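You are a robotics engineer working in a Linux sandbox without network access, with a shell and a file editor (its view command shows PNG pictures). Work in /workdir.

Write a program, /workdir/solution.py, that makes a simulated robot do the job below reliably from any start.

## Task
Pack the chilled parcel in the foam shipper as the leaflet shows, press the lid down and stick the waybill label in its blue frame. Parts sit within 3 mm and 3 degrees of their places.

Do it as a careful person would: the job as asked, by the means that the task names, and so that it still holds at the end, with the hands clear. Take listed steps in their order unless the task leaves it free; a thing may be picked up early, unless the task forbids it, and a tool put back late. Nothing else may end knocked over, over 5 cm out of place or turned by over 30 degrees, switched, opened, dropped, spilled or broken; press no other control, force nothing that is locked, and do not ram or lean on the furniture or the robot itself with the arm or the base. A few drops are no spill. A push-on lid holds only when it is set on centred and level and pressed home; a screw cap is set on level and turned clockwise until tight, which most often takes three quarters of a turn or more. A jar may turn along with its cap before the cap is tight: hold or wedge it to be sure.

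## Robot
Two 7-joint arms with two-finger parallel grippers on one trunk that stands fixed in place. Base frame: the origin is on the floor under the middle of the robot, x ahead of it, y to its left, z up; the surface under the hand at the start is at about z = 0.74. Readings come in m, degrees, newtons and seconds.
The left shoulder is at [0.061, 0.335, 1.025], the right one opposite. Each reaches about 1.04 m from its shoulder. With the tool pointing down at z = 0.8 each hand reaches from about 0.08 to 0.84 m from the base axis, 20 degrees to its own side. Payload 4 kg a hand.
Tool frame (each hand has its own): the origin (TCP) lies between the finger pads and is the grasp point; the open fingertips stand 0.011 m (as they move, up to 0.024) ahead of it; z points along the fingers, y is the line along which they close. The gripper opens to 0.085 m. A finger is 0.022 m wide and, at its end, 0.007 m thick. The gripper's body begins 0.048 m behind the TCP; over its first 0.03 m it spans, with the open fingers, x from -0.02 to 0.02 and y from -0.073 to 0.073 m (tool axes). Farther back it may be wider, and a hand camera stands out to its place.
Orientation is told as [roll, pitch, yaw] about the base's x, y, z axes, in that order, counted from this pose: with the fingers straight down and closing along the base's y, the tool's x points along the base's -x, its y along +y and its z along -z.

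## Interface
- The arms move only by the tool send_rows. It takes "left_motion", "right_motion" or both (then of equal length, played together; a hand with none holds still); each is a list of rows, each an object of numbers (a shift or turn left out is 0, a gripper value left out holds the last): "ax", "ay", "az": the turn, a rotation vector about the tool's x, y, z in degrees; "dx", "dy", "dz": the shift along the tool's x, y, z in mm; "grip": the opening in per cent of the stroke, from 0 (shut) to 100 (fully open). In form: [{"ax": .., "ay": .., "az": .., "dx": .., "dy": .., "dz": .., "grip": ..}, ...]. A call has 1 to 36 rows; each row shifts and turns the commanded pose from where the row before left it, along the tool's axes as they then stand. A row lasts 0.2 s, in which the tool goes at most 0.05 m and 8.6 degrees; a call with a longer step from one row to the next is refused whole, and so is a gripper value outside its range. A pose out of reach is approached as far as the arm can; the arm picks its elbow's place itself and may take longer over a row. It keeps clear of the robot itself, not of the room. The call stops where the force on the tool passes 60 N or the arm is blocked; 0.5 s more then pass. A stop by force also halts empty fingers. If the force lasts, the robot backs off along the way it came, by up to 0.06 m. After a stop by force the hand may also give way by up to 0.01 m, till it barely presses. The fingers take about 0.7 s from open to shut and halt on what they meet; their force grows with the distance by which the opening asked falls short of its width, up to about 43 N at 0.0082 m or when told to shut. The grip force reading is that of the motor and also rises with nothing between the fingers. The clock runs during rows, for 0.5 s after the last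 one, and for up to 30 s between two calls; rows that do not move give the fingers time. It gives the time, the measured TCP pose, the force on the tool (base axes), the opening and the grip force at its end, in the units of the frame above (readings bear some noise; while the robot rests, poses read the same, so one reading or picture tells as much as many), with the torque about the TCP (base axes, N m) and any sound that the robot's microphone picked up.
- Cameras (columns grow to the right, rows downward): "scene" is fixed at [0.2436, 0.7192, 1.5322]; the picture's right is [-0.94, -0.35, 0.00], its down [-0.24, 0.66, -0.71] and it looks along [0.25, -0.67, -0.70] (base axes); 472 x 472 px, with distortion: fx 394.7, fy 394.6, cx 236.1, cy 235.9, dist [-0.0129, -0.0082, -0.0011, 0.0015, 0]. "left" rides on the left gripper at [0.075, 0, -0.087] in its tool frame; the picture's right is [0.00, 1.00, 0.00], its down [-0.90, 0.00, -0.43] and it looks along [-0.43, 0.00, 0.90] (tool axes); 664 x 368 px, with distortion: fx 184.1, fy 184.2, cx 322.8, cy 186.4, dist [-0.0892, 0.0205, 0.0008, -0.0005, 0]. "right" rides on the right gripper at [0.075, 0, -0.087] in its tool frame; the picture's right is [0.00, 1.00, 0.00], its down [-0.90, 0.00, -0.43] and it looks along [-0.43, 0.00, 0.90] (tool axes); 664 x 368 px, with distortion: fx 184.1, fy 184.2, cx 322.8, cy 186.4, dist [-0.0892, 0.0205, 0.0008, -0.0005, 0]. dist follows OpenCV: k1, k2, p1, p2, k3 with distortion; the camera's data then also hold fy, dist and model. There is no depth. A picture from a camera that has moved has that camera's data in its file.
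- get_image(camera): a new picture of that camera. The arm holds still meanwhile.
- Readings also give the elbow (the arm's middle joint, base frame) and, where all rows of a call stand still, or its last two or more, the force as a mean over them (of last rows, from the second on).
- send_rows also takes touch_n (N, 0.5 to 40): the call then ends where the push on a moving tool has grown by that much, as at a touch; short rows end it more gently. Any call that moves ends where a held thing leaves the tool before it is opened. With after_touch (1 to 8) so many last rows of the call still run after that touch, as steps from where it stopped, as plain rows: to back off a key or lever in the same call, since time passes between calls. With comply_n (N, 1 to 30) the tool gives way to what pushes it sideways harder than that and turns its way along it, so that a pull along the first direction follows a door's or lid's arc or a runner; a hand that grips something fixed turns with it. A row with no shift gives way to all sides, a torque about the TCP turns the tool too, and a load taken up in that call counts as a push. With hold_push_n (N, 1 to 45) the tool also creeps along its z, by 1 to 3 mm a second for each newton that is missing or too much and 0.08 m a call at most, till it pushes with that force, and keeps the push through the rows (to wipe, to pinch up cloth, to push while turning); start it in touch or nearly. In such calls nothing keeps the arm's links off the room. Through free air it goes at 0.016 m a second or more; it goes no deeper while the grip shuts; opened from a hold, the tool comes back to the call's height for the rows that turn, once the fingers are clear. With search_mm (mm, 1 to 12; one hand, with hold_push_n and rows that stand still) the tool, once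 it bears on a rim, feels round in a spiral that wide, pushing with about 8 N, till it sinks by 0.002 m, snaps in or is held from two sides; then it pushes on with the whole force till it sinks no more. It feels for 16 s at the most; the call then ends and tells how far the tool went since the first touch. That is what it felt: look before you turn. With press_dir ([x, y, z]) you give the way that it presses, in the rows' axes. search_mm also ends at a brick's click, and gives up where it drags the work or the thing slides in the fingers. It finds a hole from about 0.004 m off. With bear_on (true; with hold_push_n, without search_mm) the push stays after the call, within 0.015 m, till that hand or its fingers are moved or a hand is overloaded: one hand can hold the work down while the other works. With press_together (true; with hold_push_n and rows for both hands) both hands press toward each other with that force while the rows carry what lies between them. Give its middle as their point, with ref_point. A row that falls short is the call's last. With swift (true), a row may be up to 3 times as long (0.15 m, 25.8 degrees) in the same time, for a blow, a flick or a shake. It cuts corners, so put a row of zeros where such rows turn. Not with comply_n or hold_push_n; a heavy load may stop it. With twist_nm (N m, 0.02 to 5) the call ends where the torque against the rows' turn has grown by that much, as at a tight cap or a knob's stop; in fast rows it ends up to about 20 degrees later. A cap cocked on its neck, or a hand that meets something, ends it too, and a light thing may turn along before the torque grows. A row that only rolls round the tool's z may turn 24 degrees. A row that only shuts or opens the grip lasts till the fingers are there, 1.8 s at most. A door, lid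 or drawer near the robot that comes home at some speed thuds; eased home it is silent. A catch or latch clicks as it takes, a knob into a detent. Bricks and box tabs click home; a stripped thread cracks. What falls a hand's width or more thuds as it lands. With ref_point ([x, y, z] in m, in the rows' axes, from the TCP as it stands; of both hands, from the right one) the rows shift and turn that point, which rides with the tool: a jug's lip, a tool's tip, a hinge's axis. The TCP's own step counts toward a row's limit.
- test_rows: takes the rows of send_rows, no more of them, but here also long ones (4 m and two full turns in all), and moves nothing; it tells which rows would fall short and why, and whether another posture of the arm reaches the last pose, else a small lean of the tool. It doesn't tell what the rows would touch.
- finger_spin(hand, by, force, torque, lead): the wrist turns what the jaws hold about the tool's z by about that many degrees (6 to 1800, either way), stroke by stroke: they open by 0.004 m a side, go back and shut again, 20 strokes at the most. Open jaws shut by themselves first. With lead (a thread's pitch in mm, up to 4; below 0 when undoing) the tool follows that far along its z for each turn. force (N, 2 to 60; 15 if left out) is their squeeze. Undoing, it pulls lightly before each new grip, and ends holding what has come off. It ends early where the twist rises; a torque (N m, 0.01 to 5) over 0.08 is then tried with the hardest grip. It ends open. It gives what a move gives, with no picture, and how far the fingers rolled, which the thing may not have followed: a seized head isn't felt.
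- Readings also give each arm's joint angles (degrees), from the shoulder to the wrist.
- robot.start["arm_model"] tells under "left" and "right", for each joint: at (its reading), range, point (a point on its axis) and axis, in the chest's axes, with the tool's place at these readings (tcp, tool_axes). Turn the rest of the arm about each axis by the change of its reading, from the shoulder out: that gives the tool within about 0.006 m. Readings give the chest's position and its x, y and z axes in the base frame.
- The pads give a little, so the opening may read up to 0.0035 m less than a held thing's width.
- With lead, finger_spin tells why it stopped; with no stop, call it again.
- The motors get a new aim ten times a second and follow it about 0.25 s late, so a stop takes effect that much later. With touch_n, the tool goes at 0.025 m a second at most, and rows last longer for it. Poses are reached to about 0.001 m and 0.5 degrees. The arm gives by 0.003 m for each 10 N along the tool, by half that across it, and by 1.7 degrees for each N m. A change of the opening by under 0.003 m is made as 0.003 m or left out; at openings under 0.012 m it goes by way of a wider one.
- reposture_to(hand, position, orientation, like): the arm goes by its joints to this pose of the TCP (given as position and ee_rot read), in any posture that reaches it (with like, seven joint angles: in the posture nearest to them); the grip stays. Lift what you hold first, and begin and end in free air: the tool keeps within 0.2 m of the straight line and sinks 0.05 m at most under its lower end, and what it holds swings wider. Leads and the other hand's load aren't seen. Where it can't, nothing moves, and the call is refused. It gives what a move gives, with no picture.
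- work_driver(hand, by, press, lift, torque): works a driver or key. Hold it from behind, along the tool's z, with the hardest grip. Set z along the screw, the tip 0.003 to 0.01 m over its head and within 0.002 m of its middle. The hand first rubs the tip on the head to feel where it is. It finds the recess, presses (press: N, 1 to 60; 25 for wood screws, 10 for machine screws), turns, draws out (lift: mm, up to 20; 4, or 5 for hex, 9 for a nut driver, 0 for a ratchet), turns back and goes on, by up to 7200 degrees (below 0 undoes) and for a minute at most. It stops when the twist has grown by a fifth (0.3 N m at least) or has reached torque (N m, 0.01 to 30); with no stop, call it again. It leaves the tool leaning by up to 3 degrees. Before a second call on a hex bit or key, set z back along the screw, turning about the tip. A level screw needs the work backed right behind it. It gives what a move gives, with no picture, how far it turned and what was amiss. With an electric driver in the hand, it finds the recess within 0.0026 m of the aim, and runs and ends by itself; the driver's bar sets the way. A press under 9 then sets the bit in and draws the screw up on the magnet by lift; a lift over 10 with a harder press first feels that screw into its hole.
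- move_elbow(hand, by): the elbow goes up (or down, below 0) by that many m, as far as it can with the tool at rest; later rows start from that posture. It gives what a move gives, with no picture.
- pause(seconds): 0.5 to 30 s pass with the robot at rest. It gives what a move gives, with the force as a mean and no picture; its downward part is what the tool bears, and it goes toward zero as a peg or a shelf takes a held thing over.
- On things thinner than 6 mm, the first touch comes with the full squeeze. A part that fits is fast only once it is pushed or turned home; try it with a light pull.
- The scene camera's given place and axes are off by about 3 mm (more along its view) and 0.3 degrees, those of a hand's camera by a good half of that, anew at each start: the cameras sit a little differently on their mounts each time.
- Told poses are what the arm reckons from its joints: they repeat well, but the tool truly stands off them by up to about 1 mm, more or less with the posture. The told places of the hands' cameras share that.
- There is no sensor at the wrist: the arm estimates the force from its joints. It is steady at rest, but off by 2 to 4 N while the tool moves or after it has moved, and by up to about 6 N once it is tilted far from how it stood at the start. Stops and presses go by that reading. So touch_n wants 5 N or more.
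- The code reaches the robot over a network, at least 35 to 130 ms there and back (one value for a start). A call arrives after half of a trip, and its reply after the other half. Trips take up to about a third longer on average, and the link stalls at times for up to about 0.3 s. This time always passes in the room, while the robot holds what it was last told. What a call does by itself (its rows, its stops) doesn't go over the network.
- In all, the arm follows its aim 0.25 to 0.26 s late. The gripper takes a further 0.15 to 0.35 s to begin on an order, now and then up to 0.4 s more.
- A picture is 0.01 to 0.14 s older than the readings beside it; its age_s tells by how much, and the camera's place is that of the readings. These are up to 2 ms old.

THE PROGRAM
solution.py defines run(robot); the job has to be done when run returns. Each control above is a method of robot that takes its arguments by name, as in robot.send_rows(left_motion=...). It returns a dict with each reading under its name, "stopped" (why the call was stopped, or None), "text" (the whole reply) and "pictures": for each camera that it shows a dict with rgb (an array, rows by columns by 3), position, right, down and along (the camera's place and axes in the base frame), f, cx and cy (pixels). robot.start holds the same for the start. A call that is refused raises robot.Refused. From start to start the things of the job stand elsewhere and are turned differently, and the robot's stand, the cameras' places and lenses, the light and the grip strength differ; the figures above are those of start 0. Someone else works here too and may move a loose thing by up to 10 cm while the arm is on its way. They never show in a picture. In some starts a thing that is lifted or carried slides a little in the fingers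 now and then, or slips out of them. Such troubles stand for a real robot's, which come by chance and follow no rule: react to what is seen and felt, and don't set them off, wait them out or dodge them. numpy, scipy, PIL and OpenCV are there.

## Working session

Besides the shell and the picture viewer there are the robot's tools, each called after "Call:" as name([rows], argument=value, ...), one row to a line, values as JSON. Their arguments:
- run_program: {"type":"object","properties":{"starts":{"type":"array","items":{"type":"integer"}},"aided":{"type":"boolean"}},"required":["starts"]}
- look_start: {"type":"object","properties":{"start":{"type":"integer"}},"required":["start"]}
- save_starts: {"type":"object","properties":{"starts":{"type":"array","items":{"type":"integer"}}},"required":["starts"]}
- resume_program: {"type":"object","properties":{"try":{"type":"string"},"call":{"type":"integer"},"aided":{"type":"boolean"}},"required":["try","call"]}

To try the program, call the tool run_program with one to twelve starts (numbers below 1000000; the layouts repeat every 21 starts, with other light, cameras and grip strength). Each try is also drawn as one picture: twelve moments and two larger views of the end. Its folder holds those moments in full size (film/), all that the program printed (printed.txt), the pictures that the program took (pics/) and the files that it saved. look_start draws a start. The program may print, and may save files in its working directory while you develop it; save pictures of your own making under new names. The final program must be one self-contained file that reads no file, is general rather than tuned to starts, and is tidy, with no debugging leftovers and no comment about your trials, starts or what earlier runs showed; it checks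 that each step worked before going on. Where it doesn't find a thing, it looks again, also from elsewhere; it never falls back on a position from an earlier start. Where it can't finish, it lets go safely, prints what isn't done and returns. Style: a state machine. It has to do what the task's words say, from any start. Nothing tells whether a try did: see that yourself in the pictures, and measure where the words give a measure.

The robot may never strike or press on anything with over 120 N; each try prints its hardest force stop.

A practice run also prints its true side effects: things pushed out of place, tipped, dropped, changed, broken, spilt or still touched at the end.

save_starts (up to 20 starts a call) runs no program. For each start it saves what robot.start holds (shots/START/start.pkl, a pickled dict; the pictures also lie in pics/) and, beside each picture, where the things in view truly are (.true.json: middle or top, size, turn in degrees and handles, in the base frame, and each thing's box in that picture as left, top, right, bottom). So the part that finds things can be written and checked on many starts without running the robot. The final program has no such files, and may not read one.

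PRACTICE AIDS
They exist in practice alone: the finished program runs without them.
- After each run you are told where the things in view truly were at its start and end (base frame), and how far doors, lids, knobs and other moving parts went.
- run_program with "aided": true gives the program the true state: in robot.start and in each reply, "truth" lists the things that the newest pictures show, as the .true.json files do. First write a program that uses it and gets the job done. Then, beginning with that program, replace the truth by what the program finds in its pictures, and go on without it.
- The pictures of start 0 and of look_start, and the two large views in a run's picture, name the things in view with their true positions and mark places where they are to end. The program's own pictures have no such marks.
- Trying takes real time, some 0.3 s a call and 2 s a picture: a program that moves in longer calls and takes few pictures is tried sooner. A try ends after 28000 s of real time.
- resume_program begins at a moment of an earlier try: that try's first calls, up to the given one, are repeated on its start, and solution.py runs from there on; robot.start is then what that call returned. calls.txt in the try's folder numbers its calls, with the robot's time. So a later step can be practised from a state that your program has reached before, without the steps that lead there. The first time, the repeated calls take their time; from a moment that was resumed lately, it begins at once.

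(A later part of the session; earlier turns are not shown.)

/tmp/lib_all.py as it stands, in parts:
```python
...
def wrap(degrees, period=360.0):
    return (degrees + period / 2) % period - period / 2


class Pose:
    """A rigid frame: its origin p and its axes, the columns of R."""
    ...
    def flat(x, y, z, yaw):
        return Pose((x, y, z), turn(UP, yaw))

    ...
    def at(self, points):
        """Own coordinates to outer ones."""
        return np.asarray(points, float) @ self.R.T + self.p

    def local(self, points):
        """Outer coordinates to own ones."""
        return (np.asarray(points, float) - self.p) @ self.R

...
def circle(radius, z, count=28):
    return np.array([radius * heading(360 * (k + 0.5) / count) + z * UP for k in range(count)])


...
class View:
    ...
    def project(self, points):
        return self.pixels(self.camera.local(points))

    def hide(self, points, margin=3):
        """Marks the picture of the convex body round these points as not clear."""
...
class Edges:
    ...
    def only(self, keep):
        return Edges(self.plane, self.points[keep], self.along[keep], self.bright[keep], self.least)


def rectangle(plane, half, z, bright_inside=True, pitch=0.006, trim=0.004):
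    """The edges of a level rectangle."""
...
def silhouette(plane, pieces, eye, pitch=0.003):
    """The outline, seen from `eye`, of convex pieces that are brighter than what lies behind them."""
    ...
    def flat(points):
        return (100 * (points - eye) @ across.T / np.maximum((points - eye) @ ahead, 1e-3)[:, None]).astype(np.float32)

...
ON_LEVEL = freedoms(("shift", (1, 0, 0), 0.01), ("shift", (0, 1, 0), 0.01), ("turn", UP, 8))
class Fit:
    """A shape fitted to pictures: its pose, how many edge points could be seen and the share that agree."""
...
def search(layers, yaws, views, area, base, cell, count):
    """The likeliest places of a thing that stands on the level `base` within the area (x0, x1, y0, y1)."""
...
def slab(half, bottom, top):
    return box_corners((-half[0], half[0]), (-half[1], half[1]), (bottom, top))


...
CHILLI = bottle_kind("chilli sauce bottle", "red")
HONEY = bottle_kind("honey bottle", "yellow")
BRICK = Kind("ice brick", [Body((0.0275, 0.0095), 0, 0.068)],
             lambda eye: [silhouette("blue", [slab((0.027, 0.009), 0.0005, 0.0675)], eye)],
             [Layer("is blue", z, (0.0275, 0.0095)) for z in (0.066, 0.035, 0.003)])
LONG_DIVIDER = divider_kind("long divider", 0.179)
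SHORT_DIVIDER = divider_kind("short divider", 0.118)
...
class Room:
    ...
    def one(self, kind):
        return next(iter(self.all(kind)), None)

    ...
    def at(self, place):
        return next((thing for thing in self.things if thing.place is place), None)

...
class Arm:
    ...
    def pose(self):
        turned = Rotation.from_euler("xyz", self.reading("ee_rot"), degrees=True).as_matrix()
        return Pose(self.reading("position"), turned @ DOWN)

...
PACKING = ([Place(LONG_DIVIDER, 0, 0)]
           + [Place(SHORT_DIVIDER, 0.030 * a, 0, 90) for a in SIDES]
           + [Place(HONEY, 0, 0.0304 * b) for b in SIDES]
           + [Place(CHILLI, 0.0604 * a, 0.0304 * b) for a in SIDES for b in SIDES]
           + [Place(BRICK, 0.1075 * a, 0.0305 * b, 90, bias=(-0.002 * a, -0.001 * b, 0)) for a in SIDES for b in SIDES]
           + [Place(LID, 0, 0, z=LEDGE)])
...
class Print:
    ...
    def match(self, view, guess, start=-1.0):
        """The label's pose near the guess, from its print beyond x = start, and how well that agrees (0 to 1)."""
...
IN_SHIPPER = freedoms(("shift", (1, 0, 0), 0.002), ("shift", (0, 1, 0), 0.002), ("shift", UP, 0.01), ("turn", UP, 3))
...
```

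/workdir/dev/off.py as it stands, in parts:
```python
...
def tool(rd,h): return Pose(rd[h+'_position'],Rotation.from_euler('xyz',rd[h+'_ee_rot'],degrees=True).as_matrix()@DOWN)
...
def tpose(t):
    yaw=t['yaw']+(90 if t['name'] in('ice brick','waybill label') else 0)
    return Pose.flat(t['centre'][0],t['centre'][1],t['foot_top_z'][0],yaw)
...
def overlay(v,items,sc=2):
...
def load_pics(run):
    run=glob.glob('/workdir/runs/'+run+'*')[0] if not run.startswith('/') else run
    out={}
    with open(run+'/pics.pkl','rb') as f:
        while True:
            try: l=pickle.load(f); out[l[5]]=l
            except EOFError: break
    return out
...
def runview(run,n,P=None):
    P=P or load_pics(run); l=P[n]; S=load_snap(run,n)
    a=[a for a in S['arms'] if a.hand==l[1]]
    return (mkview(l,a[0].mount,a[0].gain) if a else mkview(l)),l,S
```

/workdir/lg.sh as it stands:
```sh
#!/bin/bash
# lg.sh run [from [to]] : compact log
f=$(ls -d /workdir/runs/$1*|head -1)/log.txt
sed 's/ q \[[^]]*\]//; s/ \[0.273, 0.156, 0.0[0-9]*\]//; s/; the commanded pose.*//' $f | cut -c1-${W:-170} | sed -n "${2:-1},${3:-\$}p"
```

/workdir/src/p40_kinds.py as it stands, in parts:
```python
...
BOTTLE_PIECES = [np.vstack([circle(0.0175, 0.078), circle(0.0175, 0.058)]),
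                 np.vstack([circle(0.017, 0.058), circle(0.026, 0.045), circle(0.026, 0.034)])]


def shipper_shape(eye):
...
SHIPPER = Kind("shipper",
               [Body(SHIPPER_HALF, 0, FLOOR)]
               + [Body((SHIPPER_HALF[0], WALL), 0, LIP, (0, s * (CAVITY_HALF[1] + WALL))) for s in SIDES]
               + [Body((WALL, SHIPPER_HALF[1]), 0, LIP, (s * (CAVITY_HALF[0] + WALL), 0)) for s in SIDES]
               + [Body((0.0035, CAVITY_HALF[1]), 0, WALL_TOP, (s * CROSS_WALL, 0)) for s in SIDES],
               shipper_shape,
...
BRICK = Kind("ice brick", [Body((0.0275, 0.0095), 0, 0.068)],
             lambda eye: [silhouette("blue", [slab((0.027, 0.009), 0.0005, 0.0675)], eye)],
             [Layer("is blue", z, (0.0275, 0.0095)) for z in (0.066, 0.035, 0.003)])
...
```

```bash
cd /workdir/dev; python3 ev2.py 025 2>&1 | cut -c1-230 | grep -v "^      !"; for r in 21 22 27 30 32 33 35 37 40; do W=200 ../lg.sh 025_start$r | awk '/== inspect_lid/{f=1} f' | grep -m2 "pic \|fit\[inspect_lid" | tr '\n' ' ' | cut -c1-220; echo; done
```

```text
025_start21 t ['641.9'] parts 13 worst 2.4 [0.1, -2.4, 0.0] ice b ang 1.0 lid ([0.0, -1.0, -0.0], 0) label ([243.3, 43.3], -86.0) pull None repos 0
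025_start22 t ['707.8'] parts 13 worst 1.5 [-0.1, -1.5, 0.0] chill ang 0.0 lid ([1.0, -1.0, -0.0], 0) label ([277.6, -206.2], -3.0) pull None repos 0
025_start27 t ['852.5'] parts 13 worst 2.3 [2.3, 0.4, 0.0] chill ang 1.4210854715202004e-14 lid ([1.0, -0.1, -0.0], 0) label ([-0.9, 1.1], 0.0) pull ('0', '[0.74, 0.803]') repos 0
025_start29 t ['157.3'] parts 0  ang 0 lid ([-294.8, -130.6, -54.0], 0) label ([131.7, -493.0], -28.0) pull None repos 0
025_start30 t ['631.4'] parts 13 worst 2.0 [0.5, -1.9, 0.0] chill ang 1.0 lid ([0.0, 0.0, -0.0], 0) label ([338.1, -139.9], 84.0) pull None repos 0
025_start31 t ['192.3'] parts 0  ang 0 lid ([233.9, 204.9, -54.0], 0) label ([85.3, -472.1], -6.0) pull None repos 0
025_start32 t ['616.9'] parts 13 worst 2.1 [0.7, -2.0, 0.0] ice b ang 1.4210854715202004e-14 lid ([56.4, 82.2, 3.0], 20) label ([128.7, -248.9], 30.0) pull None repos 0
025_start33 t ['668.2'] parts 13 worst 2.5 [-0.2, 2.5, 0.0] ice b ang 1.0 lid ([42.7, 1.7, 4.0], 2) label ([2.9, -443.7], -77.0) pull ('0', '[0.74, 0.803]') repos 0
025_start35 t ['702.9'] parts 13 worst 2.6 [0.1, -2.6, 0.0] ice b ang 1.4210854715202004e-14 lid ([1.0, 0.0, -0.0], 0) label ([0.0, 0.0], 0.0) pull ('7', '[0.74, 0.834]') repos 0
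025_start37 t ['561.5'] parts 13 worst 2.4 [0.1, -2.4, 0.0] ice b ang 1.4210854715202004e-14 lid ([71.0, 58.2, 19.0], 15) label ([115.5, -190.0], 3.0) pull None repos 0
025_start39 t ['368.8'] parts 8 worst 1.4 [1.4, 0.1, 0.0] short ang 1 lid ([-84.5, -201.3, -54.0], 0) label ([296.1, -468.4], 21.0) pull None repos 0
025_start40 t ['601.0'] parts 13 worst 2.6 [-2.1, -1.6, 0.0] ice b ang 2.842170943040401e-14 lid ([251.6, -82.4, -54.0], 0) label ([-6.7, -1.9], 0.0) pull None repos 0
  #348 pic left | true-believed box [1.5, -0.6, 0.0] yaw -0.5 tilt 0 | shipper [0.6, 0.5] -0.5      fit[inspect_lid] share 0.95 n265 shift [0.3, 1.0, -0.6] turn 0.3 

  #362 pic left | true-believed box [-1.0, 3.6, 5.0] yaw -0.2 tilt 4 | shipper [0.1, -0.4] -0.2      fit[inspect_lid] share 0.95 n269 shift [-1.4, 1.5, 3.9] turn 4.1 

  #523 pic left | true-believed box [-2.2, -0.5, 0.0] yaw 0.3 tilt 0 | shipper [0.6, -2.2] 0.3      fit[inspect_lid] share 0.94 n264 shift [-0.1, -1.0, -0.7] turn 0.2 

  #303 pic left | true-believed box [-0.6, 0.1, 0.0] yaw 0.0 tilt 0 | shipper [-0.6, 0.1] 0.0      fit[inspect_lid] share 0.95 n266 shift [0.0, 0.7, -0.7] turn 0.4 

  #340 pic left | true-believed box [-23.4, -0.3, 3.0] yaw -9.0 tilt 20 | shipper [-61.7, 53.5] 90.0      fit[inspect_lid] share 0.26 n266 shift [-4.2, -1.6, -0.7] turn 3.3 

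  #299 pic left | true-believed box [1.1, 0.9, -0.0] yaw -0.6 tilt 0 | shipper [-0.2, -0.6] -0.6      fit[inspect_lid] share 0.97 n263 shift [-1.3, 0.2, -0.7] turn 0.2 

  #398 pic left | true-believed box [-0.2, -1.1, 0.0] yaw 0.2 tilt 0 | shipper [1.1, -0.2] 0.2      fit[inspect_lid] share 0.96 n271 shift [0.8, -0.7, -0.9] turn 0.4 

  #293 pic left | true-believed box [0.5, 13.3, 19.0] yaw -5.2 tilt 15 | shipper [-57.7, 58.7] 89.8      fit[inspect_lid] share 0.28 n263 shift [-12.8, -0.3, -8.2] turn 3.1 

  #349 pic left | true-believed box [1.1, -0.9, 0.2] yaw -0.1 tilt 0 | shipper [0.9, 1.2] -0.1      fit[inspect_lid] share 0.94 n264 shift [0.4, 0.3, 0.1] turn 0.2 
```

```bash
cd /workdir/dev; cat > ev4.py <<'EOF'
# signed placement errors (outward positive) per place: first seen after release, and last seen
from off import *
NM={'long divider':LONG_DIVIDER,'short divider':SHORT_DIVIDER,'chilli sauce bottle':CHILLI,'honey bottle':HONEY,'ice brick':BRICK}
R={}
for d in sum([sorted(glob.glob('/workdir/runs/%s*'%r),key=lambda d:int(d.split('start')[1])) for r in sys.argv[1:]],[]):
    if not os.path.exists(d+'/pics.pkl'): continue
    P=load_pics(d); first={}; last={}; S=None
    for n,l in P.items():
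        T=l[4] or []; N={t['name']:t for t in T}; sh=N.get('foam shipper')
        if l[0]=='pulltest': break
        if not sh: continue
        F=tpose(sh); S=F.yaw if S is None else S
        if abs(wrap(F.yaw-S))>90: F=F@Pose.flat(0,0,0,180)
        for t in T:
            k=NM.get(t['name'])
            if not k: continue
            q=F.local(t['centre'])
            for i,p in enumerate(PACKING):
                e=q-p.pose.at([0,0,k.height/2])
                if p.kind is k and np.hypot(*e[:2])<0.012 and abs(e[2])<0.003:
                    e=1000*e[:2]*np.where(p.pose.p[:2]<-0.001,-1,1); first.setdefault(i,e); last.setdefault(i,[]).append(e)
    for i in first: R.setdefault(PACKING[i].kind.name,[]).append(np.r_[first[i],np.mean(last[i][-2:],0)])
    if os.environ.get('V'): print(d[-7:],' '.join('%d:%s'%(i,np.round(last[i][-1],1).tolist()) for i in sorted(first) if i>=9))
for k,v in R.items():
    v=np.array(v); print(k,len(v),'mean',np.round(v.mean(0),1),'sd',np.round(v.std(0),1),'min',np.round(v.min(0),1),'max',np.round(v.max(0),1),'worst',np.round(np.sort(np.hypot(*v[:,2:].T))[-4:],1))
EOF
V=1 python3 ev4.py 009 025
```

```text
_start0 9:[0.8, 1.8] 10:[0.4, -1.0] 11:[-0.4, 0.1] 12:[-1.0, 0.5]
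_start3 9:[-1.5, 1.5] 10:[-0.5, -0.5] 11:[1.5, -0.5] 12:[1.5, 0.5]
_start5 9:[-0.5, -0.7] 10:[0.7, 0.7] 11:[0.6, -1.3] 12:[0.5, 1.3]
_start8 9:[0.8, 0.6] 10:[-0.6, 0.6] 11:[-0.1, 1.9] 12:[0.8, 0.6]
start12 9:[0.5, 0.5] 10:[0.5, -0.5] 11:[1.5, -0.5] 12:[-1.5, -0.5]
start19 
start21 9:[-0.1, 2.4] 10:[1.0, -1.4] 11:[0.1, 0.6] 12:[-0.0, 0.4]
start22 9:[-1.0, 0.4] 10:[0.0, -1.4] 11:[1.1, 0.6] 12:[-0.0, 1.4]
start27 9:[1.3, 1.8] 10:[-1.0, 1.1] 11:[-0.0, 1.2] 12:[0.2, -0.1]
start29 
start30 9:[-1.2, -0.8] 10:[-1.4, 1.0] 11:[-0.4, 0.0] 12:[0.9, 0.0]
start31 
start32 9:[-0.7, 2.0] 10:[0.1, -0.8] 11:[-0.0, 1.2] 12:[0.2, -1.1]
start33 9:[-1.7, 0.1] 10:[-0.8, 0.3] 11:[0.7, -2.1] 12:[-0.2, 2.5]
start35 9:[1.0, 1.4] 10:[-1.0, -1.4] 11:[0.1, 2.6] 12:[1.0, -1.6]
start37 9:[-0.1, 2.4] 10:[0.0, -1.4] 11:[-0.9, 0.6] 12:[1.0, -0.6]
start39 
start40 9:[2.1, 1.6] 10:[2.0, -1.6] 11:[-0.0, -0.6] 12:[0.0, -0.4]
long divider 15 mean [ 0.2 -0.2  0.  -0.1] sd [0.5 0.4 0.7 0.3] min [-1. -1. -1. -1.] max [1.  0.2 1.  0.5] worst [1. 1. 1. 1.]
short divider 30 mean [ 0.1 -0.2  0.3 -0.2] sd [0.6 0.6 0.7 0.4] min [-0.9 -1.5 -1.  -1.1] max [1.1 1.  1.9 0.8] worst [1.3 1.4 1.5 1.9]
honey bottle 30 mean [ 0.3  0.2 -0.5 -0. ] sd [0.6 0.6 1.6 0.8] min [-0.5 -1.4 -4.9 -1.8] max [1.7 1.7 2.2 1.7] worst [2.5 4.  4.5 5. ]
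chilli sauce bottle 59 mean [ 0.  -0.   0.4  0.1] sd [0.8 0.8 1.5 1.1] min [-1.9 -1.5 -4.4 -2.2] max [2.3 1.8 4.4 2.4] worst [4.1 4.2 4.6 4.9]
ice brick 56 mean [0.1 0.4 0.1 0.3] sd [0.8 1.2 0.8 1.1] min [-1.5 -1.9 -1.5 -2. ] max [2.  2.5 2.1 2.4] worst [2.5 2.6 2.6 2.7]
```

```bash
cd /workdir/dev; python3 ev4.py 025;  python3 ev4.py 009; cat > t13.py <<'EOF'
from off import *
P=load_pics(sys.argv[1])
for n,l in list(P.items()):
    T=l[4] or []; N={t['name']:t for t in T}; sh=N.get('foam shipper')
    if not sh or n<int(sys.argv[2]): continue
    F=tpose(sh)
    print(n,l[0],sh['centre'][:2],[ (t['name'][:1],np.round(F.local(t['centre'])[:2]*1000).astype(int).tolist()) for t in T if ('bottle' in t['name'] or 'short' in t['name']) and np.abs(F.local(t['centre'])[0])<0.1 and np.abs(F.local(t['centre'])[1])<0.06])
EOF
python3 t13.py 009_start12 250 | cut -c1-200 | head; python3 t13.py 025_start33 290 | cut -c1-200 | head -8
```

```text
long divider 10 mean [ 0.2 -0.1  0.3 -0.2] sd [0.4 0.3 0.4 0.3] min [ 0.  -1.  -0.1 -1. ] max [1. 0. 1. 0.] worst [0.7 1.  1.  1. ]
short divider 20 mean [ 0.1 -0.3  0.2 -0.3] sd [0.6 0.7 0.6 0.4] min [-0.9 -1.5 -1.  -1.1] max [1.1 0.7 1.4 0.4] worst [1.1 1.1 1.1 1.4]
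honey bottle 20 mean [ 0.2  0.1  0.2 -0. ] sd [0.6 0.7 0.7 0.7] min [-0.5 -1.4 -0.6 -1.3] max [1.6 1.7 1.6 1.7] worst [1.2 1.4 1.6 1.9]
chilli sauce bottle 39 mean [ 0.1 -0.1  0.1 -0.1] sd [0.8 0.7 0.7 0.8] min [-1.9 -1.5 -1.9 -1.5] max [2.3 1.8 2.3 1.9] worst [1.9 2.  2.  2.5]
ice brick 36 mean [0.1 0.4 0.1 0.3] sd [0.8 1.3 0.8 1.2] min [-1.3 -1.9 -1.4 -2. ] max [2.  2.5 2.1 2.4] worst [2.4 2.5 2.6 2.6]
long divider 5 mean [ 0.2 -0.4 -0.5  0.2] sd [0.7 0.5 0.8 0.2] min [-1.  -1.  -1.  -0.2] max [1.  0.2 1.  0.5] worst [1. 1. 1. 1.]
short divider 10 mean [ 0.1 -0.1  0.5  0.2] sd [0.6 0.6 0.9 0.3] min [-0.8 -1.  -0.9 -0.3] max [1.  1.  1.9 0.8] worst [1.  1.3 1.5 1.9]
honey bottle 10 mean [ 0.5  0.2 -1.8 -0. ] sd [0.6 0.5 2.1 0.9] min [-0.4 -0.4 -4.9 -1.8] max [1.7 1.2 2.2 1.6] worst [2.5 4.  4.5 5. ]
chilli sauce bottle 20 mean [-0.1  0.2  1.1  0.4] sd [0.8 0.9 2.3 1.5] min [-1.4 -1.1 -4.4 -2.2] max [1.6 1.7 4.4 2.4] worst [4.1 4.2 4.6 4.9]
ice brick 20 mean [0.  0.4 0.1 0.3] sd [0.9 1.  0.7 0.8] min [-1.5 -1.2 -1.5 -1.6] max [1.6 2.4 1.2 2.4] worst [1.5 1.8 1.8 2.7]
250 approach [0.504, 0.024] [('s', [-30, 0]), ('s', [31, 0]), ('c', [61, 29]), ('h', [1, 31]), ('c', [61, -30]), ('c', [-60, -31]), ('h', [2, -31]), ('c', [-59, 30])]
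257 carry [0.504, 0.024] [('s', [-30, 0]), ('s', [31, 0]), ('c', [61, 29]), ('h', [1, 31]), ('c', [61, -30]), ('c', [-60, -31]), ('h', [2, -31]), ('c', [-59, 30])]
267 inspect [0.529, 0.016] [('s', [-31, 1]), ('s', [31, 0]), ('c', [65, 31]), ('h', [-1, 32]), ('c', [65, -30]), ('c', [-62, -30]), ('h', [-2, -30]), ('c', [-60, 32])]
274 press_lid [0.542, -0.014] [('s', [-29, 0]), ('s', [32, 0]), ('c', [60, 33]), ('h', [5, 29]), ('c', [60, -30]), ('c', [-61, -28]), ('h', [2, -33]), ('c', [-52, 33])]
291 carry [0.504, 0.023] [('s', [-31, -1]), ('s', [30, 1]), ('c', [60, 31]), ('h', [-1, 32]), ('c', [60, -29]), ('c', [-61, -29]), ('h', [0, -30]), ('c', [-62, 31])]
299 inspect_lid [0.504, 0.023] [('s', [-31, -1]), ('s', [30, 1]), ('c', [60, 31]), ('h', [-1, 32]), ('c', [60, -29]), ('c', [-61, -29]), ('h', [0, -30]), ('c', [-62, 31])]
312 inspect_lid [0.505, 0.023] [('s', [-31, -1]), ('s', [30, 0]), ('c', [60, 31]), ('h', [-1, 31]), ('c', [60, -30]), ('c', [-61, -30]), ('h', [0, -31]), ('c', [-61, 30])]
317 sight_label [0.505, 0.023] [('s', [-31, -1]), ('s', [30, 0]), ('c', [60, 31]), ('h', [-1, 31]), ('c', [60, -30]), ('c', [-61, -30]), ('h', [0, -31]), ('c', [-61, 30])]
328 lay_label [0.505, 0.023] [('s', [-31, -1]), ('s', [30, 0]), ('c', [60, 31]), ('h', [-1, 31]), ('c', [60, -30]), ('c', [-61, -30]), ('h', [0, -31]), ('c', [-61, 30])]
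330 lay_label [0.505, 0.023] [('s', [-31, -1]), ('s', [30, 0]), ('c', [60, 31]), ('h', [-1, 31]), ('c', [60, -30]), ('c', [-61, -30]), ('h', [0, -31]), ('c', [-61, 30])]
331 lay_label [0.505, 0.023] [('s', [-31, -1]), ('s', [30, 0]), ('c', [60, 31]), ('h', [-1, 31]), ('c', [60, -30]), ('c', [-61, -30]), ('h', [0, -31]), ('c', [-61, 30])]
334 lay_label [0.466, 0.031] [('s', [-30, -1]), ('s', [31, 0]), ('c', [60, 31]), ('h', [0, 31]), ('c', [60, -30]), ('c', [-60, -30]), ('h', [0, -31]), ('c', [-60, 30])]
```

```bash
cd /workdir/dev; cat > ev5.py <<'EOF'
import sys,glob,re,numpy as np
R={}
for d in sum([sorted(glob.glob('/workdir/runs/%s*'%r)) for r in sys.argv[1:]],[]):
    L=open(d+'/log.txt').read().split('\n'); what=st=''
    for l in L:
        m=re.match(r'== (\w+) #\d+ t\S+ ?(.*)',l)
        if m:
            st=m[1]
            if st=='approach': what=m[2].split(' left')[0].split(' right')[0][:9]
        m=re.search(r'true-believed (\w+) (\[.*?\]) yaw (\S+) tilt (\d+)',l)
        if m:
            v=eval(m[2])
            if np.abs(v[:2]).max()<4 and abs(v[2])<4: R.setdefault((what,st,m[1]),[]).append(v+[float(m[3])])
        m=re.search(r'shipper (\[.*?\]) (\S+)$',l)
        if m and np.abs(eval(m[1])).max()<4: R.setdefault(('shipper',st,''),[]).append(eval(m[1])+[0,float(m[2])])
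        m=re.search(r'LETGO (\[.*?\])',l)
        if m: R.setdefault((what,'letgo',''),[]).append(eval(m[1])+[0])
for k,v in sorted(R.items()):
    v=np.array(v); print(k,len(v),'mean',np.round(v.mean(0),1),'sd',np.round(v.std(0),2))
EOF
python3 ev5.py 025; cd ..; W=150 ./lg.sh 025_start35 | awk '/approach.*ice brick/{f++} f==3' | head -40
```

```text
('chilli sa', 'approach', 'base') 43 mean [0.7 0.5 0.  0. ] sd [0.98 0.71 0.   0.  ]
('chilli sa', 'carry', 'tool') 37 mean [ 0.3  0.1 -0.1  0. ] sd [0.62 0.45 0.39 0.  ]
('chilli sa', 'inspect', 'box') 39 mean [ 0.1 -0.   0.   0. ] sd [0.84 0.64 0.   0.  ]
('honey bot', 'approach', 'base') 21 mean [0.6 0.5 0.  0. ] sd [0.92 0.76 0.   0.  ]
('honey bot', 'carry', 'tool') 21 mean [ 0.2  0.2 -0.1  0. ] sd [0.49 0.31 0.31 0.  ]
('honey bot', 'inspect', 'box') 20 mean [-0.1 -0.1  0.   0. ] sd [0.66 0.86 0.   0.  ]
('honey bot', 'recover', 'base') 1 mean [0.  0.4 0.  0. ] sd [0. 0. 0. 0.]
('honey bot', 'seek', 'base') 2 mean [0.  0.4 0.  0. ] sd [0. 0. 0. 0.]
('ice brick', 'approach', 'base') 38 mean [0.3 0.2 0.  0. ] sd [0.76 0.72 0.   0.94]
('ice brick', 'carry', 'tool') 38 mean [-1.   0.  -0.1 -0.1] sd [0.78 0.44 0.64 0.3 ]
('ice brick', 'inspect', 'base') 2 mean [0. 0. 0. 0.] sd [0. 0. 0. 0.]
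('ice brick', 'inspect', 'box') 36 mean [-0.1  0.5  0.  -0. ] sd [0.74 1.03 0.   0.3 ]
('lid', 'approach', 'base') 13 mean [0.2 0.1 0.8 0. ] sd [0.33 0.38 1.25 0.32]
('lid', 'carry', 'tool') 37 mean [ 1.1 -0.   0.5 -0.1] sd [0.94 0.41 0.5  0.18]
('lid', 'inspect_lid', 'box') 6 mean [ 0.1 -0.4  0.  -0.1] sd [1.28 0.67 0.07 0.33]
('lid', 'recover', 'base') 4 mean [0.6 1.2 2.5 0.2] sd [0.45 1.   0.82 0.19]
('lid', 'seek', 'base') 8 mean [0.6 1.2 2.5 0.2] sd [0.45 1.   0.82 0.19]
('lid', 'seek_shipper', 'tool') 54 mean [ 1.4  0.   0.6 -0.1] sd [0.94 0.56 0.72 0.35]
('long divi', 'approach', 'base') 11 mean [ 0.7 -0.3  0.  -0.1] sd [0.67 0.59 0.   0.34]
('long divi', 'carry', 'tool') 10 mean [ 0.2 -0.1 -0.1 -0.1] sd [0.63 0.47 0.85 0.24]
('long divi', 'inspect', 'box') 10 mean [ 0.1 -0.   0.  -0.1] sd [0.61 0.52 0.   0.22]
('shipper', 'approach', '') 155 mean [ 0.3 -0.   0.  -0.1] sd [0.64 0.52 0.   0.26]
('shipper', 'carry', '') 202 mean [ 0.3 -0.   0.  -0. ] sd [0.62 0.5  0.   0.27]
('shipper', 'inspect', '') 127 mean [ 0.3  0.   0.  -0.1] sd [0.63 0.56 0.   0.26]
('shipper', 'inspect_lid', '') 9 mean [ 0.6 -0.3  0.  -0.1] sd [0.74 0.9  0.   0.28]
('shipper', 'recover', '') 11 mean [ 0.8 -0.4  0.  -0.2] sd [0.52 0.29 0.   0.07]
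('shipper', 'seek', '') 22 mean [ 0.8 -0.4  0.  -0.2] sd [0.52 0.29 0.   0.07]
('shipper', 'seek_shipper', '') 98 mean [ 0.5 -0.   0.   0. ] sd [0.36 0.49 0.   0.22]
('short div', 'approach', 'base') 21 mean [ 0.6 -0.6  0.  -0.1] sd [0.63 0.65 0.   0.33]
('short div', 'carry', 'tool') 19 mean [ 0.1  0.2  0.1 -0.1] sd [0.55 0.39 0.38 0.15]
('short div', 'inspect', 'box') 19 mean [-0.2  0.   0.  -0.1] sd [0.48 0.81 0.   0.28]
('short div', 'recover', 'base') 1 mean [-0.1 -1.5  0.  -0.2] sd [0. 0. 0. 0.]
('short div', 'seek', 'base') 2 mean [-0.1 -1.5  0.  -0.2] sd [0. 0. 0. 0.]
== approach #235 t339.8 ice brick left pitch 0 lean 0 depth 18 cost 10
  #237 t343.5 send_ l n15 [0.5237, 0.3531, 0.8489] F [0.5, 1.3, 1.4] w 0.0357 0.0 
  #238 t344.5 send_ l n2 [0.5259, 0.3514, 0.8502] F [0.5, 2.0, 0.8] w 0.0357 0.0 
  #239 pic left | true-believed base [0.4, 2.0, 0.0] yaw -0.2 tilt 0 | shipper [0.6, 0.8] -0.0
== take #239 t344.5 
  #240 t345.6 send_ l n2 [0.5259, 0.3535, 0.8367] F [-0.4, 0.6, 0.8] w 0.0357 0.0 
  #241 t347.3 send_ l n6 [0.5259, 0.3529, 0.8137] F [0.3, 0.7, 0.0] w 0.0357 0.0 
  #242 t348.3 send_ l n2 [0.5264, 0.3539, 0.8136] F [0.4, 0.9, -0.1] w 0.0357 0.1 
  #243 t349.4 send_ l n1 [0.5264, 0.3539, 0.8136] F [0.4, 1.0, -0.1] w 0.0186 34.6 
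  #244 t350.8 send_ l n4 [0.5267, 0.3538, 0.8339] F [-0.1, 2.3, -1.5] w 0.0186 34.8 
== carry #244 t350.8 
  #246 t354.0 send_ l n13 [0.5355, 0.0023, 0.9291] F [0.2, 1.5, -0.7] w 0.0186 35.0 
  #247 pic left | true-believed tool [-0.7, 0.1, -0.5] yaw 0.1 tilt 0 | shipper [0.6, 0.8] -0.0
     fit[check_hold] share 1.00 n57 shift [-1.0, 0.5, -0.5] turn 2.1
     fit[check_hold] share 0.96 n57 shift [-1.2, 0.5, -0.3] turn 2.2
     fit[check_hold] share 0.64 n58 shift [3.0, 0.6, 6.7] turn 1.8
     fit[sight_shipper] share 0.68 n126 shift [0.4, -0.0, 0.0] turn 0.0
== insert #247 t354.0 
  #248 t356.8 send_ l n11 [0.5346, 0.0007, 0.8819] F [1.2, 1.3, 0.2] w 0.0186 35.2 
  #249 t361.6 send_ l n23 [0.5362, 0.0028, 0.8275] F [-0.5, -0.3, 1.2] w 0.0186 34.7 stopped in row 21 (left hand): the force on the tool changed by a
== let_go #249 t361.6 
  #250 t362.8 send_ l n1 [0.5358, 0.0027, 0.8273] F [0.0, 1.0, 0.2] w 0.0258 0.2 
  #251 t364.5 send_ l n6 [0.5352, 0.0023, 0.895] F [0.6, 0.4, 0.5] w 0.0258 0.1 
  #252 t366.1 send_ l n1 [0.5354, 0.0023, 0.8945] F [0.7, 0.1, 0.9] w 0.0851 0.0 
== inspect #252 t366.1 
  #253 pic left | true-believed box [-0.1, 0.1, -0.0] yaw 0.0 tilt 0 | shipper [0.2, 0.8] 0.0
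     fit[sight_shipper] share 0.71 n143 shift [-0.1, 0.1, 0.0] turn 0.0
     fit[inspect] share 0.54 n92 shift [1.4, -0.8, 2.6] turn 0.1
== choose #253 t366.1 
```

```bash
cd /workdir/dev; cat > t14.py <<'EOF'
from off import *
D=[]
for run in sorted(glob.glob('/workdir/runs/025*')):
    P=load_pics(run)
    for n,l in P.items():
        if l[0]!='approach' or not l[4]: continue
        tl=tool(l[3],l[1])
        T=[t for t in l[4] if t['name']=='ice brick' and np.hypot(*(np.array(t['centre'])-tl.p)[:2])<0.03 and t['foot_top_z'][0]<0.745]
        if not T: continue
        v,_,S=runview(run,n,P); p=tpose(T[0])
        if p.local(v.camera.p)[0]<0: p=p@Pose.flat(0,0,0,180)
        D.append((v,p,run[-2:],n))
def ev(shape,tag):
    E=[]
    for v,p,_,_ in D:
        f=Fit(shape,p,[v],reaches=(8,4,2,2)); E.append(np.r_[p.local(f.pose.p)[:2]*1000,f.share])
    E=np.array(E); print(tag,len(E),E.mean(0).round(2),E.std(0).round(2)); return E
ev(BRICK.shape,'now')
for hx,hy,z0,z1 in ((0.0275,0.0095,0,0.068),(0.0275,0.0095,0.004,0.068),(0.027,0.009,0.03,0.0675),(0.0275,0.0095,0.0,0.067),(0.0275,0.0095,0.0,0.066)):
    ev(lambda eye:[silhouette('blue',[slab((hx,hy),z0,z1)],eye)],str((hx,hy,z0,z1)))
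top=rectangle('blue',(0.027,0.009),0.068,pitch=0.003,trim=0.002)
ims=[]
for v,p,r,n in D[::5]:
    c=v.project(p.at([0,0,0.05])).astype(int); im=overlay(v,[(BRICK.shape,p)],6); ims.append(im[6*(c[1]-45):6*(c[1]+45),6*(c[0]-22):6*(c[0]+22)])
cv2.imwrite('../v/a.png',np.hstack([i for i in ims if i.shape==ims[0].shape][:5]))
print([np.round(p.local(v.camera.p)*1000).tolist() for v,p,_,_ in D[::5]])
EOF
python3 t14.py
```

```text
now 38 [0.91 0.06 0.9 ] [0.89 0.51 0.06]
(0.0275, 0.0095, 0, 0.068) 38 [-0.91  0.05  0.86] [0.74 0.57 0.07]
(0.0275, 0.0095, 0.004, 0.068) 38 [-0.43  0.04  0.87] [0.74 0.56 0.07]
(0.027, 0.009, 0.03, 0.0675) 38 [0.96 0.06 0.92] [0.88 0.5  0.04]
(0.0275, 0.0095, 0.0, 0.067) 38 [-0.9   0.04  0.89] [0.67 0.56 0.05]
(0.0275, 0.0095, 0.0, 0.066) 38 [-0.79  0.04  0.92] [0.67 0.54 0.05]
[[12.0, -0.0, 228.0], [73.0, 0.0, 196.0], [12.0, -2.0, 222.0], [76.0, 0.0, 202.0], [72.0, -1.0, 195.0], [75.0, 0.0, 201.0], [75.0, 1.0, 198.0], [54.0, 2.0, 210.0]]
```

View /workdir/v/a.png

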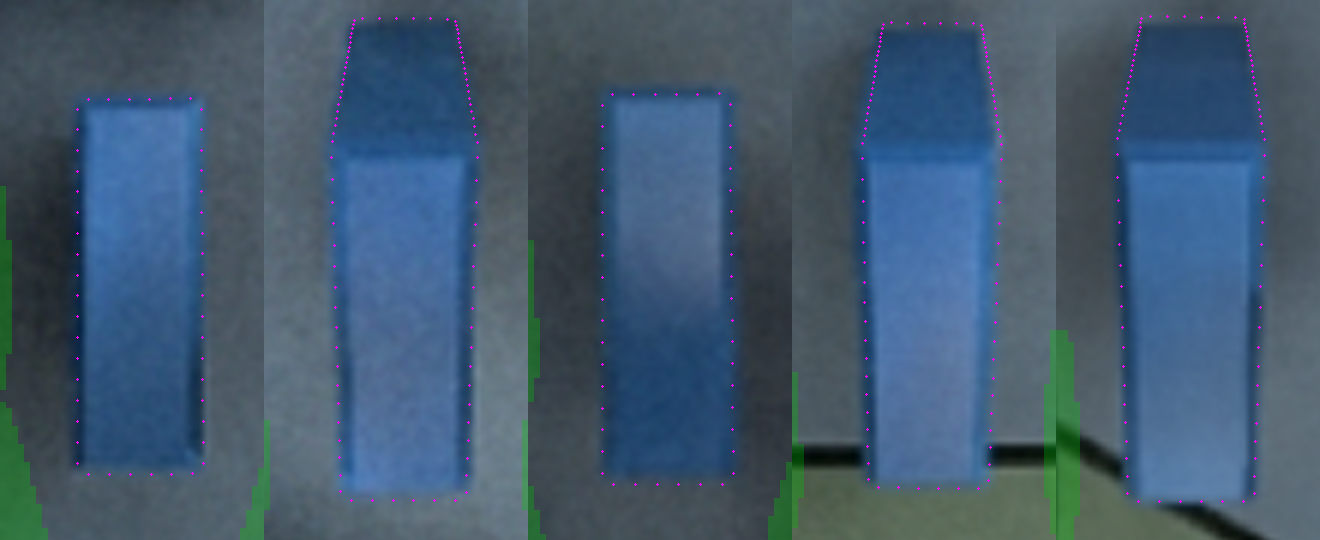

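```bash
cd /workdir/dev; sed -i '/^ev(BRICK.shape/,$d' t14.py; cat >> t14.py <<'EOF'
for hx,hy,c,z0 in ((0.0275,0.0095,0.002,0),(0.0275,0.0095,0.003,0),(0.027,0.009,0.002,0),(0.027,0.009,0.003,0),(0.0265,0.009,0.002,0),(0.0265,0.009,0.003,0),(0.026,0.009,0.002,0),(0.026,0.009,0.001,0)):
    piece=np.vstack([slab((hx,hy),z0+c,0.068-c),slab((hx-c,hy-c),z0,0.068)])
    E=ev(lambda eye:[silhouette('blue',[piece],eye,0.002)],str((hx,hy,c,z0)))
    far=np.array([p.local(v.camera.p)[0]>0.04 for v,p,_,_ in D]); print('      oblique',E[far,0].mean().round(2),E[far,0].std().round(2),'above',E[~far,0].mean().round(2),E[~far,0].std().round(2))
EOF
python3 t14.py
```

```text
(0.0275, 0.0095, 0.002, 0) 38 [-0.53  0.05  0.94] [0.65 0.54 0.05]
      oblique -0.54 0.53 above -0.49 1.02
(0.0275, 0.0095, 0.003, 0) 38 [-0.46  0.05  0.98] [0.64 0.53 0.03]
      oblique -0.45 0.55 above -0.52 0.97
(0.027, 0.009, 0.002, 0) 38 [0.13 0.04 0.97] [0.62 0.51 0.04]
      oblique 0.23 0.55 above -0.28 0.73
(0.027, 0.009, 0.003, 0) 38 [0.29 0.03 0.94] [0.66 0.52 0.05]
      oblique 0.42 0.54 above -0.33 0.77
(0.0265, 0.009, 0.002, 0) 38 [0.64 0.04 0.91] [0.7  0.51 0.05]
      oblique 0.8 0.57 above -0.07 0.74
(0.0265, 0.009, 0.003, 0) 38 [1.08 0.03 0.88] [0.98 0.52 0.04]
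      oblique 1.41 0.67 above -0.39 0.77
(0.026, 0.009, 0.002, 0) 38 [1.66 0.04 0.86] [1.1  0.51 0.05]
      oblique 2.02 0.76 above 0.05 0.93
(0.026, 0.009, 0.001, 0) 38 [0.9  0.05 0.9 ] [0.87 0.51 0.05]
      oblique 1.17 0.62 above -0.28 0.84
```

```bash
cd /workdir/dev; python3 - <<'EOF'
import re
s=open('../src/p40_kinds.py').read()
s=s.replace('''lambda eye: [silhouette("blue", [slab((0.027, 0.009), 0.0005, 0.0675)], eye)],''','''lambda eye: [silhouette("blue", BRICK_PIECES, eye, 0.002)],''')
s=s.replace('''circle(0.026, 0.045), circle(0.026, 0.034)])]
''','''circle(0.026, 0.045), circle(0.026, 0.034)])]
BRICK_PIECES = [np.vstack([slab((0.0272, 0.0093), 0.0025, 0.0655), slab((0.0247, 0.0068), 0, 0.068)])]
''')
open('../src/p40_kinds.py','w').write(s)
EOF
cat > t15.py <<'EOF'
from off import *
R={}; ims=[]
def top_shape(kind):
    if kind is BRICK:
        piece=np.vstack([slab((0.0272,0.0093),0.05,0.0655),slab((0.0247,0.0068),0.05,0.068)])
        return lambda eye:[(lambda e:e.only(e.points[:,2]>0.052))(silhouette('blue',[piece],eye,0.002))]
    return kind.shape
for run in sorted(glob.glob('/workdir/runs/025*')):
    P=load_pics(run)
    for n,l in P.items():
        if l[0]!='inspect' or not l[4]: continue
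        v,_,S=runview(run,n,P); room=S['room']; packed=[t for t in room.things if t.place]
        if len(packed)>=13: continue
        th=max(packed,key=lambda t:PACKING.index(t.place))
        T=min([t for t in l[4] if t['name']==th.kind.name] or [None],key=lambda t:t and np.linalg.norm(np.array(t['centre'])-th.pose.p))
        if not T: continue
        sh=room.one(SHIPPER)
        f0=Fit(SHIPPER.shape,sh.pose,[v],reaches=(7,4,2,2))
        f=Fit(top_shape(th.kind),th.pose,[v],IN_SHIPPER,reaches=(6,3,2))
        g=Fit(top_shape(th.kind),th.pose,[v],ON_LEVEL/2,reaches=(6,3,2))
        e=(f.pose.p-tpose(T).p)*1000; e2=(g.pose.p-tpose(T).p)*1000
        for t in packed: v.hide(t.pose.at(t.kind.corners),1)
        f1=Fit(SHIPPER.shape,sh.pose,[v],reaches=(7,4,2,2))
        R.setdefault(th.kind.name,[]).append([f.share,f.seen,np.hypot(*e[:2]),e[2],g.share,np.hypot(*e2[:2]),f0.share,f1.share,f1.seen])
for k,v in R.items():
    v=np.array(v); print(k,len(v),'\n  mean',v.mean(0).round(2),'\n  min ',v.min(0).round(2),'\n  max ',v.max(0).round(2))
EOF
python3 t15.py
```

```text
long divider 10 
  mean [  0.99  94.     0.94  -0.05   0.99   0.95   0.99   0.99 203.8 ] 
  min  [  0.97  94.     0.52  -0.44   0.97   0.53   0.97   0.97 161.  ] 
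  max  [  1.    94.     1.66   0.44   1.     1.65   1.     1.   230.  ]
short divider 20 
  mean [  0.99  64.     0.9    0.21   0.99   0.99   1.     1.   215.45] 
  min  [  0.86  64.     0.2   -0.65   0.83   0.27   0.95   0.95 170.  ] 
  max  [  1.    64.     1.6    1.35   1.     3.29   1.     1.   234.  ]
honey bottle 20 
  mean [  0.88  60.65   0.83   0.48   0.88   0.83   0.97   0.99 186.9 ] 
  min  [  0.77  56.     0.22  -0.84   0.74   0.12   0.92   0.95 154.  ] 
  max  [  1.    62.     1.91   1.71   1.     1.75   1.     1.   222.  ]
chilli sauce bottle 39 
  mean [  0.79  60.31   0.84   0.16   0.8    0.81   0.94   0.99 156.87] 
  min  [ 0.62 56.    0.19 -1.39  0.64  0.16  0.87  0.92 81.  ] 
  max  [  0.97  61.     1.92   1.47   0.97   1.79   1.     1.   251.  ]
ice brick 29 
  mean [  0.92  71.34   0.9   -0.34   0.92   0.8    0.84   0.96 116.41] 
  min  [ 0.    0.    0.24 -3.    0.    0.16  0.    0.    0.  ] 
  max  [  1.    77.     2.46   1.44   1.     2.46   1.     1.   186.  ]
```

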